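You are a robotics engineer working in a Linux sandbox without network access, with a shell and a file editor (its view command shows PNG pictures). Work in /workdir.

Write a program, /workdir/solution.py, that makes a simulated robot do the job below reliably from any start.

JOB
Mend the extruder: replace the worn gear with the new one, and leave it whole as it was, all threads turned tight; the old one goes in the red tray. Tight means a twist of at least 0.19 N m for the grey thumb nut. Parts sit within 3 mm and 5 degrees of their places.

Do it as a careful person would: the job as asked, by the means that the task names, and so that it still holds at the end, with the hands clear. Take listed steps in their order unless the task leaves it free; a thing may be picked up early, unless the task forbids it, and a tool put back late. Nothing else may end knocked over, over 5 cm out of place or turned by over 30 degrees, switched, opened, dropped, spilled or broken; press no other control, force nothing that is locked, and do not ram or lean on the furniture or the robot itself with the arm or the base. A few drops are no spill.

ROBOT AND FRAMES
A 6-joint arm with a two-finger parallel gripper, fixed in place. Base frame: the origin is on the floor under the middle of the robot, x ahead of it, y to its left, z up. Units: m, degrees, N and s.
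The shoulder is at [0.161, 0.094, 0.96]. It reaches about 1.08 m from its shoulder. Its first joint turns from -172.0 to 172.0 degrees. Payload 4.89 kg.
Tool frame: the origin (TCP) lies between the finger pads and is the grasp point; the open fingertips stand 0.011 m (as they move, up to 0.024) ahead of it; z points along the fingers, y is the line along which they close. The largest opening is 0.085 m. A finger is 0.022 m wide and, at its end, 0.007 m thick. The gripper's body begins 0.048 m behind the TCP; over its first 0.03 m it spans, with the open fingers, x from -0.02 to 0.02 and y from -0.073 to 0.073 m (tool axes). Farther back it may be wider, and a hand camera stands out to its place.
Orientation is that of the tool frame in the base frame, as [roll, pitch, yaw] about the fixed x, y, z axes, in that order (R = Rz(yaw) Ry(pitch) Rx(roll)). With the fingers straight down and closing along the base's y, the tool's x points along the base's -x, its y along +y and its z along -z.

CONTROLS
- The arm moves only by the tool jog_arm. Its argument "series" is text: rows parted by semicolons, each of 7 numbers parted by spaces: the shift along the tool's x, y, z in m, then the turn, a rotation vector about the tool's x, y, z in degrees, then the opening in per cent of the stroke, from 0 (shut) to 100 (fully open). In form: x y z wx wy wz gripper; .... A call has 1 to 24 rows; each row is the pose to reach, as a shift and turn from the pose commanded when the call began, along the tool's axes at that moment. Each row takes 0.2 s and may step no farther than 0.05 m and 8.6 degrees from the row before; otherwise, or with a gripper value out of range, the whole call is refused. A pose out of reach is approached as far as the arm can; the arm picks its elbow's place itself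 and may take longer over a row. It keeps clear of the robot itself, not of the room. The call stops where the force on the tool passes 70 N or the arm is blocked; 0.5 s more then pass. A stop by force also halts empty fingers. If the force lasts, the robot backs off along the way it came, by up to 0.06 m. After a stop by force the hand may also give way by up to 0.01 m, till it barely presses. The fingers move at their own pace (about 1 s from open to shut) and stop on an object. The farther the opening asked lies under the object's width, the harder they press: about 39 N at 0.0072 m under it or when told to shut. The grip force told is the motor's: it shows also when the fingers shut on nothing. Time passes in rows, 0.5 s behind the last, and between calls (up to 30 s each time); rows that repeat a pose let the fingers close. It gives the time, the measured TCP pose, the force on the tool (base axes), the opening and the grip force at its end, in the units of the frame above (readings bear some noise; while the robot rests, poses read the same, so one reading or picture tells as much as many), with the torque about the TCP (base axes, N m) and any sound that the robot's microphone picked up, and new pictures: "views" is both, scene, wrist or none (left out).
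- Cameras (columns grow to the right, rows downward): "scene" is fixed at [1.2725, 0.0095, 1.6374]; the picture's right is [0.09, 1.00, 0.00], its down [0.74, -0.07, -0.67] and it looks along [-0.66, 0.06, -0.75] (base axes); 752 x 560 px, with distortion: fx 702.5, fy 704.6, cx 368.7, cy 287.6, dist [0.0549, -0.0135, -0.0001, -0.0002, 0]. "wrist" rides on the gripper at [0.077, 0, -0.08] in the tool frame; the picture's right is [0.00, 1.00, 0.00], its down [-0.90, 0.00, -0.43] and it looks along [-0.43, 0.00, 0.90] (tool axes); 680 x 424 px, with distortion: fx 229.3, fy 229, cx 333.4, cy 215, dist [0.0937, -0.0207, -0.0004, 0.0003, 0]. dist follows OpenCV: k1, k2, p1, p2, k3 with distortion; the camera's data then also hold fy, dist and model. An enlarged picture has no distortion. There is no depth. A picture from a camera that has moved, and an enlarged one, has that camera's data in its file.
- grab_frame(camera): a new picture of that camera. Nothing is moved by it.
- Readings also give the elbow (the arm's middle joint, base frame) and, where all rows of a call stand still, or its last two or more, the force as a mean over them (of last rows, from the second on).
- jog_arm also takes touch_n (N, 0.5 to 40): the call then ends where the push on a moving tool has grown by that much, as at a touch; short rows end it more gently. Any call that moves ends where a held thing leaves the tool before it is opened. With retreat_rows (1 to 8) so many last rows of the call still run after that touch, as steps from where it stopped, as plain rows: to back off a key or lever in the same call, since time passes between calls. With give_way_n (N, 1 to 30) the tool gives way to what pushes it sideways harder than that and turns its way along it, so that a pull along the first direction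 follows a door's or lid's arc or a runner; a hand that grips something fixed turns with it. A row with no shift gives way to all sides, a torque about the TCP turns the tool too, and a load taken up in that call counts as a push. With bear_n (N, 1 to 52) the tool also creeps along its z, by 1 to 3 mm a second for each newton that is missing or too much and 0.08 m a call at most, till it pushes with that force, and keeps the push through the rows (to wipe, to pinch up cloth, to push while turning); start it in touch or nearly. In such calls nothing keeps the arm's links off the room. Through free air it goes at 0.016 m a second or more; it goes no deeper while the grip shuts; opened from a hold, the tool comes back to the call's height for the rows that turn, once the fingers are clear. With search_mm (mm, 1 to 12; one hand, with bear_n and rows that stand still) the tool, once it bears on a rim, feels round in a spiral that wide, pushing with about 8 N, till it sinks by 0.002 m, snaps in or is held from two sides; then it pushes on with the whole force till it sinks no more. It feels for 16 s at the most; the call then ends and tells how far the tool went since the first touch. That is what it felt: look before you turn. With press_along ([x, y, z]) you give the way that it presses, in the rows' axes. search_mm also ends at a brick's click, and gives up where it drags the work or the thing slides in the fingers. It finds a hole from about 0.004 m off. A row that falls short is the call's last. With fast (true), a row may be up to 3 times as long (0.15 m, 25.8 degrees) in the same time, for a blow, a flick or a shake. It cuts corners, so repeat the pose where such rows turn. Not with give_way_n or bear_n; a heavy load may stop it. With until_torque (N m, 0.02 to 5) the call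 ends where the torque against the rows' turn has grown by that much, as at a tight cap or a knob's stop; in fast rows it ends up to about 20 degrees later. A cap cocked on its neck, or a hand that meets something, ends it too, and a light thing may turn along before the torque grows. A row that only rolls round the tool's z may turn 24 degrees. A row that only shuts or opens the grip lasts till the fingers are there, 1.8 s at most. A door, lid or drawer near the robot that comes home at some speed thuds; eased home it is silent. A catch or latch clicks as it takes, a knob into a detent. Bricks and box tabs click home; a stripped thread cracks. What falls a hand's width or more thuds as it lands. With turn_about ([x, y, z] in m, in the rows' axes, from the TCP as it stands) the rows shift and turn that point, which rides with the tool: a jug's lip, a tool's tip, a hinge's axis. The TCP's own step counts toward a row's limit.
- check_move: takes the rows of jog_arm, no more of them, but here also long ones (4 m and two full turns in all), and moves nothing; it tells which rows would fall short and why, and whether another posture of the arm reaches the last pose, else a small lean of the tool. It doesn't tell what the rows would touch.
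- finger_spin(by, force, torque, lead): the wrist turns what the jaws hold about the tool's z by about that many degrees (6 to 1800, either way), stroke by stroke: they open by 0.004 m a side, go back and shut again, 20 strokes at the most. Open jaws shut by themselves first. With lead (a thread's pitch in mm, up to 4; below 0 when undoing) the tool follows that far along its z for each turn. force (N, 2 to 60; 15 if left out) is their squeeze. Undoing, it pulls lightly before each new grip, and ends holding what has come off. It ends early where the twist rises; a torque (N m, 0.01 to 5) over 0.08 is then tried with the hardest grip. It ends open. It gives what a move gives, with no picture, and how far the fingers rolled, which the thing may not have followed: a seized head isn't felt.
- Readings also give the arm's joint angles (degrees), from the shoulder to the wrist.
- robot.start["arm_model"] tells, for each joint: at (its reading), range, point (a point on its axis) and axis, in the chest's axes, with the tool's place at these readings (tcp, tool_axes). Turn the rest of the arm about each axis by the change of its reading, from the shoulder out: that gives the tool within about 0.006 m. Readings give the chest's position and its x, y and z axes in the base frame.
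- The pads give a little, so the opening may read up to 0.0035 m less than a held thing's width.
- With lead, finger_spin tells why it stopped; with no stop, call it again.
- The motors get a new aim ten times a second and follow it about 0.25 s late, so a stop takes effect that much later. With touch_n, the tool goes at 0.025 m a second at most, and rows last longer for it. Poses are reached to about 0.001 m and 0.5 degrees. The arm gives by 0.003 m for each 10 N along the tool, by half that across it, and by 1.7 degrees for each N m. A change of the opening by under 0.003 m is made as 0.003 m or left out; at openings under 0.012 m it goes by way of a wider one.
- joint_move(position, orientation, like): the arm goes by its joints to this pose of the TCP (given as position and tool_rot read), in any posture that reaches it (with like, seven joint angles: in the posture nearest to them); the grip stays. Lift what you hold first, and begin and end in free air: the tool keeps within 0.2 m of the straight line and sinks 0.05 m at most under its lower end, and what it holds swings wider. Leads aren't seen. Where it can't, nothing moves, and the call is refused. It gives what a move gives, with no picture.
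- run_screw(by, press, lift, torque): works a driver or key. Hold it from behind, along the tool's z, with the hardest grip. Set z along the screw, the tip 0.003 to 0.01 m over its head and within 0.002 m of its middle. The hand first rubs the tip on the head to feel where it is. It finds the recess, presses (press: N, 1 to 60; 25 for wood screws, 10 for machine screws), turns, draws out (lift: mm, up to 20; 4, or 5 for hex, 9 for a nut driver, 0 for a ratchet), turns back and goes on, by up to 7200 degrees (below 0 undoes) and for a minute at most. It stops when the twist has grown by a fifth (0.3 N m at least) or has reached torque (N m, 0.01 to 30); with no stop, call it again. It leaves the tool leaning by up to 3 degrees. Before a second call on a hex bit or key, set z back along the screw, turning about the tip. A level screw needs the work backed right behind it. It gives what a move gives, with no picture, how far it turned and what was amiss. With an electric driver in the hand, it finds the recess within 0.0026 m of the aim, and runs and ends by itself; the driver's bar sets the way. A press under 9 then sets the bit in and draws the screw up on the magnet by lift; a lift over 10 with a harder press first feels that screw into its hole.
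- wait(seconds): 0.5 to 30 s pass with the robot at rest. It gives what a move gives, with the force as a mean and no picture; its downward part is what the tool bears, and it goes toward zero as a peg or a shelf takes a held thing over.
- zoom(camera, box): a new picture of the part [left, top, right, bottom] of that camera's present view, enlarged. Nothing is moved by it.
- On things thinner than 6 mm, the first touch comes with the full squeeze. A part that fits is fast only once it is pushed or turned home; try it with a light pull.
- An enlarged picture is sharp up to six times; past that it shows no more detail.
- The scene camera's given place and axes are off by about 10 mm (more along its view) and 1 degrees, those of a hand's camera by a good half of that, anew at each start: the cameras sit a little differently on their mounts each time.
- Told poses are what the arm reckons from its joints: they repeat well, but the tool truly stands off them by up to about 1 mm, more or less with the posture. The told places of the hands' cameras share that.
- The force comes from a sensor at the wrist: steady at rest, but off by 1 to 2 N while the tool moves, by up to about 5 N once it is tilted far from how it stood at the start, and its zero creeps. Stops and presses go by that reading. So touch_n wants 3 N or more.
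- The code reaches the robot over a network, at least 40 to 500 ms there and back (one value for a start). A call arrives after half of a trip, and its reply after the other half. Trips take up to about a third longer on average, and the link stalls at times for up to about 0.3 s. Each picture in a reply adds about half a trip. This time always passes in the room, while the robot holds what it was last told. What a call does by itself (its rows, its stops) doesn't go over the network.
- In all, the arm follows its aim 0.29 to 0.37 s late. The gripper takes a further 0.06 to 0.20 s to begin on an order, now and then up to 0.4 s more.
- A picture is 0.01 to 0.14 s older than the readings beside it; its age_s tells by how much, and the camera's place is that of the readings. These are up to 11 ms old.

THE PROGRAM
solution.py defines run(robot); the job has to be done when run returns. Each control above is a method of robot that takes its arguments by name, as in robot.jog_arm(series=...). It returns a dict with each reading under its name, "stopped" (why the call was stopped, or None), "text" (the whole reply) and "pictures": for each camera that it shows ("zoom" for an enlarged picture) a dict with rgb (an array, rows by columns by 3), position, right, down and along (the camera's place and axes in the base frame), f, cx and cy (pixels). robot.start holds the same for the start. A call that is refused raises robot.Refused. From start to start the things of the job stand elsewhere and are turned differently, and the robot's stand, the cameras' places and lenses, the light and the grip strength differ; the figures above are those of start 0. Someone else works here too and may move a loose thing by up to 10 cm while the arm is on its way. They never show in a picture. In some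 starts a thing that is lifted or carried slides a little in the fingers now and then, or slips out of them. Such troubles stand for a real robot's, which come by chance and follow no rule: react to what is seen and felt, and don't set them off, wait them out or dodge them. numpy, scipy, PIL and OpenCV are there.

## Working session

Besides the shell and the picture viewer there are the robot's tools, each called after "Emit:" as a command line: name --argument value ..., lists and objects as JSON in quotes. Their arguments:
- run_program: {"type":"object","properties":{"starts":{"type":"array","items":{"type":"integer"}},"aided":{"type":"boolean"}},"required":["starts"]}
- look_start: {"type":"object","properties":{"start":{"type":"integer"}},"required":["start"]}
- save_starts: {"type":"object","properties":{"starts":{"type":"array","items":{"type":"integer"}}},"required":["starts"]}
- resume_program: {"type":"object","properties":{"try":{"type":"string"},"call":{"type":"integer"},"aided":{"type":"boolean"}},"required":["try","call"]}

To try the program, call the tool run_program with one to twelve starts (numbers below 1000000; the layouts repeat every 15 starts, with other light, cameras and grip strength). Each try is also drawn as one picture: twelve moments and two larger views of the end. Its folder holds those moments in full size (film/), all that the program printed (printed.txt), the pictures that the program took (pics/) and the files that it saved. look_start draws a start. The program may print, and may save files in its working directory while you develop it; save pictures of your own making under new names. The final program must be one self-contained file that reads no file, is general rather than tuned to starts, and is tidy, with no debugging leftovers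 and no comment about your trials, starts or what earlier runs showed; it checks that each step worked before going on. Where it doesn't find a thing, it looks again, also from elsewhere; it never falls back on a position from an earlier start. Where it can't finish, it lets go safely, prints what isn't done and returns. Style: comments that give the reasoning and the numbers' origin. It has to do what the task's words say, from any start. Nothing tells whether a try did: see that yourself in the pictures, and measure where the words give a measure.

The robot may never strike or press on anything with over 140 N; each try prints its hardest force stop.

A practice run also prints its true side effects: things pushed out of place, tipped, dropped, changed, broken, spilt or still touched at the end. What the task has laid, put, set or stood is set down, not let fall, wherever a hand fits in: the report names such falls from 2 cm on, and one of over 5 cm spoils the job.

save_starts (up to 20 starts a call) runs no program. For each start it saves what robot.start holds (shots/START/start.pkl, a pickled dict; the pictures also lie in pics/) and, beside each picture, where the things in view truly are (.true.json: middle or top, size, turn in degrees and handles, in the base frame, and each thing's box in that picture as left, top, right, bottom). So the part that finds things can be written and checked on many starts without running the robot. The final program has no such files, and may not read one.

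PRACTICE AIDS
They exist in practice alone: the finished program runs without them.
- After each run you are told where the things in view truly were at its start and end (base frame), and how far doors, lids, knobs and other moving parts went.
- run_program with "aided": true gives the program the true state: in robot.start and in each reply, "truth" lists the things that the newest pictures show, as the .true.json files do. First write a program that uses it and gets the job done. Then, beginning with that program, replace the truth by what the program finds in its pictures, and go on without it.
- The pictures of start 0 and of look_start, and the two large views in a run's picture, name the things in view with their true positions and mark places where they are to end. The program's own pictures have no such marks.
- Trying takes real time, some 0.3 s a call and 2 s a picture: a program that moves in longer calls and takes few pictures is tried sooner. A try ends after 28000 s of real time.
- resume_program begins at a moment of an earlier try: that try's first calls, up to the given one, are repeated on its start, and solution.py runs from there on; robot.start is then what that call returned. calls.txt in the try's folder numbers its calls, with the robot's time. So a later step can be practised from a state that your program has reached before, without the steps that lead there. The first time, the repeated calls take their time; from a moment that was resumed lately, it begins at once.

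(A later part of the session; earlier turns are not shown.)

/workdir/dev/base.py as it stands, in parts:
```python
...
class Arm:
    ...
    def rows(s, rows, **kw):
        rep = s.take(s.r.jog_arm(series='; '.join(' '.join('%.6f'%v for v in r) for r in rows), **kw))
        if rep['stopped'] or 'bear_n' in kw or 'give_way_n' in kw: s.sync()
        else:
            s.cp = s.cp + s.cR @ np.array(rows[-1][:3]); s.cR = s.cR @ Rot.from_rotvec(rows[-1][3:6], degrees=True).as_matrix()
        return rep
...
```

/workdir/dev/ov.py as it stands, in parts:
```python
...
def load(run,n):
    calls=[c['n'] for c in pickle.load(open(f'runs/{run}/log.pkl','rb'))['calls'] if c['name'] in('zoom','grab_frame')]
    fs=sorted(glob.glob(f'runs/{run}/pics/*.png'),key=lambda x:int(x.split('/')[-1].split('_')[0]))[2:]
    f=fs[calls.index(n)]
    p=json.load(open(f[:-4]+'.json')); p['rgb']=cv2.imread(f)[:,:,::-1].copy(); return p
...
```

```bash
cd /workdir; cat > dev/err.py <<'E'
import pickle,sys,numpy as np
from scipy.spatial.transform import Rotation as Rot
np.set_printoptions(precision=2,suppress=True,linewidth=250)
for run in sys.argv[1:]:
    log=pickle.load(open(f'runs/{run}/log.pkl','rb')); d=pickle.load(open('shots/%s/start.pkl'%run.split('start')[1],'rb'))
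    p=np.array(d['position']); R=Rot.from_euler('xyz',d['tool_rot'],degrees=True).as_matrix(); rec=[]
    for c in log['calls']:
        if c['name']!='jog_arm': continue
        r=c['reply']; rows=np.array([x.split() for x in c['args']['series'].split(';')],float); m=np.array(r['position']); Rm=Rot.from_euler('xyz',r['tool_rot'],degrees=True).as_matrix()
        w=R@rows[-1,:3]
        if 'torque grew' in (r['stopped'] or '') or 'out of reach' in r['text'] or 'bear_n' in c['args']: break
        if r['stopped']:
            if np.linalg.norm(w)>0: p=p+w*((m-p)@w/(w@w))
            continue
        p=p+w; R=R@Rot.from_rotvec(rows[-1,3:6],degrees=True).as_matrix()
        rec.append((c['n'],w*1000,(m-p)*1000,Rot.from_matrix(Rm@R.T).as_rotvec(degrees=True),r['grasp_force'],'touch_n' in c['args'],np.linalg.norm(rows[-1,3:6])))
    E=np.array([x[2] for x in rec]); W=np.array([x[1] for x in rec]); A=np.array([x[3] for x in rec]); T=np.array([x[5] for x in rec]); G=np.array([x[6] for x in rec])
    lat=np.linalg.norm(W[:,:2],axis=1)
    print(run,len(rec),'mean',E.mean(0),A.mean(0))
    for name,sel in (('long',lat>10),('small lat',(lat>0.05)&(lat<3)),('vertical',(lat<0.05)&(abs(W[:,2])>1.5)&~T),('feel',T),('roll',(G>90)&(lat<1))):
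        i=np.where(sel)[0]; i=i[i>0]
        print('  ',name,len(i),'mean',E[i].mean(0),'sd',E[i].std(0),'max',abs(E[i]).max(0),'rot sd',A[i].std(0),'corr prev',[round(np.corrcoef(E[i,k],E[i-1,k])[0,1],2) for k in (0,1)],'corr dir',[round(np.corrcoef(E[i,k],np.sign(W[i,k]))[0,1],2) for k in (0,1,2)])
E
python3 dev/err.py 011_start0 011_start1 011_start4 2>/dev/null; grep -h "bridge:\|gear:\|nut:\|bearing:" runs/011_start*/printed.txt | sort | uniq -c; grep -A12 "> fit " runs/011_start4/printed.txt | grep "feel\|fit" | cut -c1-120;  grep -A14 "> fit " runs/011_start1/printed.txt | grep "feel\|fit\|settle" | head | cut -c1-120
```

```text
011_start0 268 mean [-0.1   0.17  0.08] [0.03 0.04 0.01]
   long 50 mean [-0.09  0.1   0.05] sd [0.26 0.31 0.33] max [0.67 0.71 0.94] rot sd [0.13 0.12 0.15] corr prev [np.float64(0.25), np.float64(0.08)] corr dir [np.float64(0.23), np.float64(-0.04), np.float64(-0.12)]
   small lat 46 mean [-0.12  0.14  0.14] sd [0.33 0.34 0.23] max [0.78 0.77 0.6 ] rot sd [0.1  0.11 0.13] corr prev [np.float64(0.14), np.float64(0.05)] corr dir [np.float64(-0.22), np.float64(-0.02), np.float64(0.19)]
   vertical 65 mean [-0.08  0.16  0.13] sd [0.29 0.29 0.29] max [0.75 0.78 0.66] rot sd [0.11 0.11 0.14] corr prev [np.float64(0.3), np.float64(0.52)] corr dir [np.float64(0.3), np.float64(0.15), np.float64(0.19)]
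   feel 23 mean [-0.07  0.24 -0.03] sd [0.24 0.25 0.31] max [0.49 0.88 0.7 ] rot sd [0.1  0.08 0.13] corr prev [np.float64(0.56), np.float64(0.57)] corr dir [np.float64(-0.22), np.float64(0.06), np.float64(-0.25)]
   roll 30 mean [-0.14  0.23  0.08] sd [0.32 0.17 0.24] max [0.62 0.52 0.52] rot sd [0.13 0.1  0.13] corr prev [np.float64(0.53), np.float64(0.58)] corr dir [np.float64(-0.02), np.float64(-0.32), np.float64(0.13)]
011_start1 223 mean [ 0.15 -0.01 -0.06] [ 0.01  0.01 -0.05]
   long 45 mean [ 0.18  0.04 -0.1 ] sd [0.34 0.36 0.43] max [0.86 0.9  1.06] rot sd [0.14 0.14 0.1 ] corr prev [np.float64(0.3), np.float64(0.26)] corr dir [np.float64(-0.14), np.float64(-0.01), np.float64(-0.13)]
   small lat 27 mean [ 0.2  -0.03 -0.01] sd [0.34 0.34 0.31] max [1.   0.82 0.99] rot sd [0.13 0.09 0.09] corr prev [np.float64(0.22), np.float64(-0.19)] corr dir [np.float64(-0.28), np.float64(0.24), np.float64(0.15)]
   vertical 52 mean [ 0.13  0.06 -0.05] sd [0.3  0.25 0.28] max [0.79 0.63 0.68] rot sd [0.12 0.13 0.12] corr prev [np.float64(0.18), np.float64(0.35)] corr dir [np.float64(-0.09), np.float64(-0.09), np.float64(-0.32)]
   feel 20 mean [ 0.27  0.01 -0.14] sd [0.23 0.15 0.44] max [0.58 0.36 0.9 ] rot sd [0.12 0.12 0.13] corr prev [np.float64(0.62), np.float64(0.24)] corr dir [np.float64(0.01), np.float64(-0.05), np.float64(0.25)]
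   roll 30 mean [ 0.06 -0.09 -0.06] sd [0.2  0.25 0.26] max [0.66 0.51 0.72] rot sd [0.12 0.11 0.14] corr prev [np.float64(0.17), np.float64(0.43)] corr dir [np.float64(-0.18), np.float64(0.63), np.float64(0.39)]
011_start4 269 mean [-0.06  0.28  0.02] [-0.01  0.06  0.03]
   long 46 mean [-0.05  0.34 -0.07] sd [0.34 0.32 0.46] max [0.94 1.2  1.44] rot sd [0.09 0.11 0.11] corr prev [np.float64(-0.02), np.float64(0.06)] corr dir [np.float64(-0.05), np.float64(0.25), np.float64(-0.02)]
   small lat 40 mean [-0.09  0.44  0.05] sd [0.29 0.33 0.66] max [0.69 1.09 1.74] rot sd [0.06 0.13 0.1 ] corr prev [np.float64(-0.04), np.float64(-0.06)] corr dir [np.float64(0.14), np.float64(0.06), np.float64(0.07)]
   vertical 71 mean [-0.07  0.38  0.03] sd [0.24 0.3  0.48] max [0.68 1.06 1.74] rot sd [0.08 0.12 0.12] corr prev [np.float64(0.37), np.float64(0.53)] corr dir [np.float64(-0.13), np.float64(-0.12), np.float64(0.13)]
   feel 24 mean [0.08 0.19 0.23] sd [0.24 0.22 0.71] max [0.81 0.61 2.5 ] rot sd [0.07 0.13 0.15] corr prev [np.float64(0.74), np.float64(0.59)] corr dir [np.float64(-0.08), np.float64(0.46), np.float64(-0.13)]
   roll 30 mean [-0.17  0.03 -0.13] sd [0.2  0.22 0.24] max [0.71 0.68 0.61] rot sd [0.13 0.1  0.1 ] corr prev [np.float64(-0.08), np.float64(0.13)] corr dir [np.float64(-0.17), np.float64(0.13), np.float64(0.19)]
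      1 ball bearing: it is not where it was
      3 ball bearing: the fingers met something
      1 bridge: it has slid in the fingers
      6 bridge: the place is out of reach
  > fit new gear  [#205 t=426]
   < feel 0.8925 5 -> True p=[0.8710 -0.0082 0.9044] tw=-0.07 w=0.0220 j6=-10 stopped in row 19: the force on the tool c
    < feel 0.8925 5 -> True p=[0.8704 -0.0081 0.9052] tw=0.03 w=0.0220 j6=-13 stopped in row 5: the force on the tool ch
    < feel 0.8925 5 -> True p=[0.8703 -0.0082 0.9018] tw=0.09 w=0.0220 j6=-16 stopped in row 6: the force on the tool ch
    < feel 0.8925 5 -> False p=[0.8706 -0.0083 0.8950] tw=0.02 w=0.0220 j6=-19 
  > fit ball bearing  [#278 t=528]
   < feel 0.9038 5 -> False p=[0.8697 -0.0083 0.9068] tw=0.00 w=0.0220 j6=-10 
 > transfer bridge fit  [#292 t=547]
  > fit bridge  [#307 t=570]
   < feel 0.9102 5 -> False p=[0.8703 0.0009 0.9133] tw=0.00 w=0.0280 j6=80 
 > transfer second thumb nut fit  [#318 t=590]
  > fit second thumb nut  [#328 t=606]
   < feel 0.9188 5 -> True p=[0.8702 0.0544 0.9283] tw=0.00 w=0.0260 j6=-6 stopped in row 8: the force on the tool chang
  > fit new gear  [#233 t=424]
   < settle [0.9204 -0.0584 0.9370] 0.0484 15.9484 -> None miss=[0.1248 0.0509 2.0000]
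   < feel 0.8950 5 -> True p=[0.9203 -0.0583 0.8981] tw=0.05 w=0.0216 j6=-13 stopped in row 23: the force on the tool ch
 > transfer ball bearing fit  [#242 t=439]
  > fit ball bearing  [#251 t=450]
   < settle [0.9208 -0.0583 0.9214] 0.0343 0.0000 -> None miss=[0.2033 0.1517 1.9000]
   < feel 0.9014 5 -> True p=[0.9208 -0.0582 0.9046] tw=0.03 w=0.0220 j6=-13 stopped in row 12: the force on the tool ch
 > transfer bridge fit  [#260 t=462]
  > fit bridge  [#276 t=483]
  > fit bridge  [#281 t=494]
```

```bash
cd /workdir && ls && wc -l dev/main.py dev/wrap.py && sed -n 1,420p dev/main.py
```

```text
__pycache__
dev
pics
runs
shots
solution.py
start0
  954 dev/main.py
   65 dev/wrap.py
 1019 total
"""Mend the extruder: swap its worn gear for the new one.

The thumb nuts, the bridge and the ball bearing come off and wait on the bench,
the worn gear goes into the red tray, and the stack is built up again round the
new gear. Every part is found with the wrist camera just before it is needed.

Lengths are in m and angles in degrees. A pose is [x, y, z, yaw] in the base
frame, with z at the underside of the thing.
"""
import itertools
from dataclasses import dataclass
from typing import Callable

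import cv2
import numpy as np
from scipy.ndimage import gaussian_filter1d
from scipy.optimize import least_squares
from scipy.spatial.transform import Rotation

UP = np.array([0.0, 0.0, 1.0])

BENCH_GUESS = 0.80   # usual bench height; only aims the first looks, then it is measured
TRAVEL = 0.16
STUD = 0.054
SHAFT = 0.008
PITCH = 0.001
TIGHT = 0.32


class Mishap(Exception):
    """A step went wrong, but it can be tried again."""


class GiveUp(Exception):
    """The job cannot be finished."""


def spin(yaw):
    return Rotation.from_euler('z', yaw, degrees=True).as_matrix()


def wrap(angle, period=360.0):
    return (angle + period / 2) % period - period / 2


def world(pose, points):
    """Base-frame places of points given in the frame of a pose."""
    return pose[:3] + np.asarray(points, float) @ spin(pose[3]).T


def local(pose, points):
    """Places in the frame of a pose of points given in the base frame."""
    return (np.asarray(points, float) - pose[:3]) @ spin(pose[3])


# --------------------------------------------------------------------- colours

class Tones:
    """Logarithmic colour, in which shade and exposure leave the two hue axes alone."""

    def __init__(self, rgb):
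        r, g, b = np.moveaxis(np.log(rgb + 8.0), -1, 0)   # the 8 keeps grain out of the dark tones
        self.light = (r + g + b) / 3
        self.warm = r - b              # bridge -0.8, grey 0, wood 0.5, deck 1.6; a cast adds 0.1
        self.lime = g - (r + b) / 2    # seal and tray -0.7, wood 0, new gear 0.5


def blue(t):
    return (t.warm < -0.3) & (t.lime < 0.15)


def green(t):
    return (t.lime > 0.2) & (t.warm < 0.3)


def red(t):
    return (t.lime < -0.22) & (t.warm > 0.4)


def orange(t):
    return (t.warm > 0.55) & (t.lime > 0.09)


def brass(t):
    return (t.warm > 0.4) & (t.lime > 0.03)


def grey(t):
    return (abs(t.warm) < 0.3) & (abs(t.lime) < 0.14)


def other_than(colour):
    return lambda t: ~colour(t)


# ---------------------------------------------------------------------- shapes

def ring(inner, outer):
    return lambda u, v: (np.hypot(u, v) >= inner) & (np.hypot(u, v) < outer)


def bars(u0, u1, v0, v1):
    """A rectangle together with its mirror images in both axes."""
    return lambda u, v: (abs(u) >= u0) & (abs(u) < u1) & (abs(v) >= v0) & (abs(v) < v1)


def circle(radius, height):
    """Outline (points and outward normals) of a circle on a top face."""
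    angles = np.linspace(0, 2 * np.pi, 48, endpoint=False)
    normals = np.column_stack([np.cos(angles), np.sin(angles), 0 * angles])
    return lambda eye: (radius * normals + height * UP, normals)


def slab(half, low, high):
    """Outline of a block; a side that faces the eye ends at its lower edge, the others at the top."""
    def outline(eye):
        points, normals = [], []
        for axis, sign in itertools.product((0, 1), (1, -1)):
            normal, along = sign * np.eye(3)[axis], np.eye(3)[1 - axis]
            middle = half[axis] * normal + (low if eye @ normal > half[axis] else high) * UP
            for s in np.linspace(-1, 1, 24) * (half[1 - axis] - 0.003):
                points.append(middle + s * along)
                normals.append(normal)
        return np.array(points), np.array(normals)
    return outline


@dataclass
class Shape:
    """How a thing looks from above."""
    face: float                # height of the face that is looked at
    span: float                # radius that holds all the patches
    patches: list              # (region, colour) pairs: the coarse search
    outline: Callable = None   # edges for the fine fit
    edge: Callable = None      # tells that edge by the tones just inside and outside
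    oblong: bool = False


NUT = Shape(0.014, 0.013, [(ring(0.0033, 0.0045), brass), (ring(0.0055, 0.011), grey)],
            circle(0.00475, 0.014), lambda i, o: (i.warm > o.warm + 0.25) & (o.warm < 0.4))
BEARING = Shape(0.007, 0.012, [(ring(0.0066, 0.0085), red), (ring(0, 0.0055), other_than(red)),
                               (ring(0.0097, 0.011), other_than(red))],
                circle(0.009, 0.007), lambda i, o: i.lime < o.lime - 0.2)
NEW_GEAR = Shape(0.011, 0.04, [(ring(0.008, 0.025), green), (ring(0.033, 0.04), other_than(green))],
                 circle(0.0042, 0.022), lambda i, o: i.light < o.light - 0.12)
WORN_GEAR = Shape(0.011, 0.04, [(ring(0.008, 0.024), grey), (ring(0.033, 0.04), other_than(grey))],
                  circle(0.0042, 0.022), lambda i, o: i.light < o.light - 0.12)
BRIDGE = Shape(0.008, 0.085, [(bars(0, 0.038, 0.005, 0.012), blue),
                              (bars(0.04, 0.066, 0.005, 0.011), lambda t: blue(t) | grey(t)),
                              (bars(0, 0.066, 0.02, 0.026), other_than(blue)),
                              (bars(0.073, 0.08, 0, 0.014), other_than(blue))],
               slab((0.068, 0.014), 0, 0.008), lambda i, o: blue(i) & ~blue(o), oblong=True)
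DECK = Shape(0.055, 0.085, [(bars(0.035, 0.063, 0.022, 0.032), orange),
                            (bars(0, 0.063, 0.038, 0.046), other_than(orange)),
                            (bars(0.07, 0.078, 0.018, 0.032), other_than(orange))],
             slab((0.0658, 0.0338), 0.049, 0.0543), lambda i, o: orange(i) & (o.lime < 0.6 * i.lime) & ~blue(o),
             oblong=True)
TRAY = Shape(0.016, 0.088, [(ring(0.036, 0.048), red), (ring(0.076, 0.088), other_than(red))])


# ---------------------------------------------------------------------- seeing

def camera_axes(picture):
    return np.column_stack([picture['right'], picture['down'], picture['along']])


def project(lens, eye, axes, points):
    """Pixels of base-frame points, by OpenCV's lens model."""
    ray = (np.asarray(points, float) - eye) @ axes
    depth = np.maximum(ray[..., 2], 1e-3)
    x, y = ray[..., 0] / depth, ray[..., 1] / depth
    k1, k2, p1, p2, _ = lens.get('dist', (0, 0, 0, 0, 0))
    r2 = np.minimum(x * x + y * y, 4.0)   # beyond the picture's corners the polynomial would fold back
    gain = 1 + k1 * r2 + k2 * r2 * r2
    x, y = (x * gain + 2 * p1 * x * y + p2 * (r2 + 2 * x * x),
            y * gain + 2 * p2 * x * y + p1 * (r2 + 2 * y * y))
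    return np.stack([lens['f'] * x + lens['cx'], lens.get('fy', lens['f']) * y + lens['cy']], -1)


class View:
    """A picture, and the place and axes of the camera that took it."""

    def __init__(self, picture, eye=None, axes=None):
        self.picture = picture
        self.rgb = cv2.GaussianBlur(picture['rgb'].astype(np.float32), (0, 0), 0.6)
        self.eye = np.array(picture['position'], float) if eye is None else eye
        self.axes = camera_axes(picture) if axes is None else axes

    def sample(self, points):
        """Colours at a 2-D array of points; NaN outside the picture."""
        pixels = project(self.picture, self.eye, self.axes, points).astype(np.float32)
        return cv2.remap(self.rgb, pixels[..., 0], pixels[..., 1], cv2.INTER_LINEAR,
                         borderValue=(np.nan,) * 3)

    def plan(self, centre, half, cell):
        """The level square round centre as a grid of points and their colours."""
        steps = np.arange(-half, half, cell)
        u, v = np.meshgrid(steps, steps, indexing='ij')
        points = centre + np.stack([u, v, 0 * u], -1)
        return points, self.sample(points)

    def search(self, shape, near, radius):
        """Best match of the shape's patches within radius of near: its pose and a score up to 1."""
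        cell = shape.span / 32
        points, rgb = self.plan(near[:3] + shape.face * UP, radius + shape.span, cell)
        tones = Tones(rgb)
        masks = [colour(tones).astype(np.float32) for _, colour in shape.patches]
        allowed = np.linalg.norm(points[..., :2] - near[:2], axis=-1) <= radius
        x, y = np.meshgrid(*[np.arange(-32, 33) * cell] * 2, indexing='ij')
        best, best_score = None, -1.0
        for yaw in np.arange(-90, 90, 5) if shape.oblong else [0]:
            u, v, _ = np.moveaxis(np.stack([x, y, 0 * x], -1) @ spin(yaw), -1, 0)
            kernels = [region(u, v).astype(np.float32) for region, _ in shape.patches]
            shares = [cv2.filter2D(m, -1, k / k.sum()) for m, k in zip(masks, kernels)]
            # Every patch has to fit; the blur picks the middle of a flat top.
            score = np.prod(shares, axis=0) * allowed
            peak = np.unravel_index(cv2.GaussianBlur(score, (0, 0), 1.5).argmax(), score.shape)
            if score[peak] > best_score:
                best, best_score = np.r_[points[peak][:2], near[2], yaw], float(score[peak])
        return best, best_score

    def edges(self, shape, points, normals, reach, pixel):
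        """How far along each normal the shape's edge lies; NaN where it doesn't show."""
        steps = np.arange(-reach - 3 * pixel, reach + 3 * pixel, pixel / 2)
        rgb = self.sample(points[:, None] + steps[:, None] * normals[:, None])
        slope = np.linalg.norm(gaussian_filter1d(rgb, 2.0, axis=1, order=1), axis=2)
        before, here, after = slope[:, 4:-6], slope[:, 5:-5], slope[:, 6:-4]
        fits = shape.edge(Tones(rgb[:, :-10]), Tones(rgb[:, 10:])) & (here >= before) & (here > after)
        pick = np.arange(len(points)), np.where(fits, here, 0).argmax(axis=1)
        before, here, after = before[pick], here[pick], after[pick]
        vertex = (before - after) / (2 * (before + after - 2 * here) - 1e-9)
        return np.where(fits[pick], steps[pick[1] + 5] + vertex * pixel / 2, np.nan)

    def trace(self, shape, pose, reach):
        """Fit the shape's outline to the edges near pose. None if too little of it shows."""
        pose = np.array(pose, float)
        pixel = np.linalg.norm(self.eye - pose[:3] - shape.face * UP) / self.picture['f']
        for reach in (reach, reach / 2, 0.001):
            points, normals = shape.outline(local(pose, self.eye))
            # The third unknown is an oblong's turn, or the error of a circle's radius.
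            third = np.cross(points, normals)[:, 2] / 0.05 if shape.oblong else np.ones(len(points))
            normals = normals @ spin(pose[3]).T
            gaps = self.edges(shape, world(pose, points), normals, reach, pixel)
            seen = np.isfinite(gaps)
            if seen.sum() < 12:
                return None
            model, gaps = np.column_stack([normals[:, :2], third])[seen], gaps[seen]
            weights = np.ones(len(gaps))
            for scale in np.geomspace(reach, max(0.6 * pixel, 0.00015), 12):
                step = np.linalg.lstsq(model * weights[:, None], gaps * weights, rcond=None)[0]
                weights = 1 / (1 + ((gaps - model @ step) / scale) ** 2)
            pose[:2] += step[:2]
            pose[3] += np.degrees(step[2] / 0.05) if shape.oblong else 0
        # Each unknown has to rest on several well-fitting edge points.
        good = model[weights > 0.4]
        self.quality = (len(good), round(float(np.linalg.eigvalsh(good.T @ good)[0]), 1), round(float(step[2]) * 1000, 2))
        return pose if len(good) >= 24 and np.linalg.eigvalsh(good.T @ good)[0] > 3 else None

    def find(self, shape, near, radius):
        """Search, then fit. None if the thing isn't there."""
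        pose, score = self.search(shape, near, radius)
        self.score = score
        if score < 0.4:
            return None
        return self.trace(shape, pose, shape.span / 10 + 0.001) if shape.outline else pose

    def facing(self, bridge):
        """The bridge's pose with its yaw pointing to the side of the off-centre shaft hole."""
        spots = [[u, v, BRIDGE.face] for u in (-0.002, 0, 0.002) for v in (-0.002, 0, 0.002)]
        rgb = self.sample(np.array([world(bridge, np.add(spots, [u, 0, 0])) for u in (SHAFT, -SHAFT, 0)]))
        ahead, behind = np.linalg.norm(rgb[:2] - rgb[2].mean(axis=0), axis=2).mean(axis=1)
        return np.r_[bridge[:3], wrap(bridge[3] + (180 if behind > ahead else 0))]


class WristCamera:
    """Takes the pictures, and knows how the camera really sits on the hand."""

    def __init__(self, robot, arm):
        self.robot, self.arm = robot, arm
        self.lens = robot.start['pictures']['wrist']
        axes = camera_axes(self.lens)
        self.mount_axes = arm.rotation.T @ axes
        self.mount = (np.array(self.lens['position']) - arm.point) @ axes
        self.error = np.zeros(6)   # shift and turn (rad) of the true mount, in the camera's axes

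    def placed(self, tcp, axes, error):
        """True place and axes of the camera, from the told TCP and camera axes."""
        return tcp + axes @ (self.mount + error[:3]), axes @ Rotation.from_rotvec(error[3:]).as_matrix()

    def view(self, picture):
        return View(picture, *self.placed(self.arm.point, camera_axes(picture), self.error))

    def whole(self):
        return self.view(self.robot.grab_frame(camera='wrist')['pictures']['wrist'])

    def zoom(self, pose, half_u, half_v=None):
        """An enlarged picture of a level rectangle about a pose."""
        corners = [[u * half_u, v * (half_v or half_u), 0] for u in (-1, 1) for v in (-1, 1)]
        eye, axes = self.placed(self.arm.point, self.arm.rotation @ self.mount_axes, self.error)
        pixels = project(self.lens, eye, axes, world(pose, corners))
        size = np.array(self.lens['rgb'].shape[1::-1])
        low, high = np.clip(pixels.min(axis=0), 0, size), np.clip(pixels.max(axis=0), 0, size)
        half = size / 2 * np.clip(((high - low) / size).max(), 1 / 6, 1)   # sharp up to six times
        middle = np.clip((low + high) / 2, half, size - half)
        box = [int(v) for v in np.r_[middle - half, middle + half]]
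        return self.view(self.robot.zoom(camera='wrist', box=box)['pictures']['zoom'])


# ---------------------------------------------------------------------- moving

def tool_axes(yaw, lean):
    """Fingers down; at yaw 0 they close along y, and lean tips them towards +x."""
    return Rotation.from_euler('yz', [180 - lean, yaw], degrees=True).as_matrix()


def fingertip(width):
    """How far the tips stand ahead of the TCP: they swing on 57.5 mm links, from 11 to 24 mm."""
    return np.sqrt(0.0575 ** 2 - (width / 2 - 0.0055) ** 2) - 0.033


class Arm:
    """Moves in the base frame. Rows count from the commanded pose, so that is kept track of."""

    def __init__(self, robot):
        self.robot = robot
        self.foot = np.add(robot.start['chest position'], robot.start['arm_model']['point'][0])
        self.opening = 0.085
        self.lean = 0.0
        self.read(robot.start)
        self.anchor()

    def read(self, reply):
        self.point = np.array(reply['position'], float)
        self.rotation = Rotation.from_euler('xyz', reply['tool_rot'], degrees=True).as_matrix()
        self.width = reply['gripper_width']
        self.twist = reply['torque'][2]
        self.joints = reply['joint angles']
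        self.stopped = reply['stopped']

    def anchor(self):
        """Take the measured pose for the commanded one."""
        self.aim, self.aim_axes, self.yaw = self.point.copy(), self.rotation.copy(), self.measured_yaw()

    def measured_yaw(self):
        """Yaw counted through the wrist's whole range: about first joint minus last joint."""
        rough = self.joints[0] - self.joints[6]
        return rough + wrap(np.degrees(np.arctan2(-self.rotation[0, 1], self.rotation[1, 1])) - rough)

    def bearing(self, point):
        return np.degrees(np.arctan2(point[1] - self.foot[1], point[0] - self.foot[0]))

    def overreach(self, point):
        """How far a point lies beyond the reach of the upright tool.

        From arm_model: upper arm and forearm span 0.817 (0.805 is used), the wrist adds 0.1
        outwards and 0.134 sideways, and its axis lies 0.242 over the TCP.
        """
        outwards = 0.1 + np.sqrt(0.805 ** 2 - (point[2] + 0.242 - self.foot[2]) ** 2)
        return np.linalg.norm(point[:2] - self.foot[:2]) - np.hypot(outwards, 0.134)

    def lean_for(self, point, yaw):
        """The lean that brings a far point into reach, by drawing the wrist back."""
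        share = max(np.cos(np.radians(yaw - self.bearing(point))), 0.5)
        return np.degrees(np.arcsin(np.clip(self.overreach(point) / (0.242 * share), 0, 0.6)))

    def jog(self, rows, **until):
        percent = np.clip(self.opening / 0.085 * 100, 0, 100)
        series = '; '.join(' '.join(f'{v:.6f}' for v in (*row, percent)) for row in rows)
        self.read(self.robot.jog_arm(series=series, **until))

    def rest(self, rows=1):
        self.jog([np.zeros(6)] * rows)

    def grip(self, opening):
        self.opening = opening
        self.rest(2)

    def line(self, point, yaw, lean, step, **until):
        """Go straight to a pose. Tells whether the arm got there without a stop."""
        goal = np.r_[point, yaw, lean]
        while True:
            start = np.r_[self.aim, self.yaw, self.lean]
            way = goal - start
            count = int(np.ceil(max(np.linalg.norm(way[:3]) / step, np.hypot(*way[3:]) / 7, 1)))
            poses = [start + way * (i + 1) / count for i in range(min(count, 24))]
            self.jog([np.r_[(p[:3] - self.aim) @ self.aim_axes,
                            Rotation.from_matrix(self.aim_axes.T @ tool_axes(*p[3:])).as_rotvec(degrees=True)]
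                      for p in poses], **until)
            reached = poses[-1]
            if self.stopped:   # the commanded pose then lies on the line, as far as the tool got
                share = (self.point - start[:3]) @ way[:3] / max(way[:3] @ way[:3], 1e-12)
                reached = start + way * np.clip(share, 0, 1)
            self.aim, self.yaw, self.lean = reached[:3], reached[3], reached[4]
            self.aim_axes = tool_axes(self.yaw, self.lean)
            if self.stopped and not self.on_aim():
                self.anchor()
            if self.stopped or count <= 24:
                return not self.stopped

    def on_aim(self):
        """Poses are reached to about 1 mm and 0.5 degrees; clearly more means that the count is off."""
        turn = Rotation.from_matrix(self.aim_axes.T @ self.rotation).magnitude()
        return np.linalg.norm(self.point - self.aim) < 0.002 and np.degrees(turn) < 1.0

    def move(self, point, yaw=None, lean=None):
        """Move through free air, leaning as far as the reach needs unless a lean is given."""
        yaw = self.yaw if yaw is None else yaw
        lean = self.lean_for(point, yaw) if lean is None else lean
        for _ in range(3):
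            if not self.line(point, yaw, lean, 0.04):
                raise Mishap(f'the arm stopped ({self.stopped})')
            if self.on_aim():
                return
            self.anchor()
        raise Mishap('the place is out of reach')

    def settle(self, point, yaw, lean):
        """Come to rest over a point to 0.35 mm. The arm ignores tiny steps, so it bobs to correct."""
        self.move(point, yaw, lean)
        for attempt in range(6):
```

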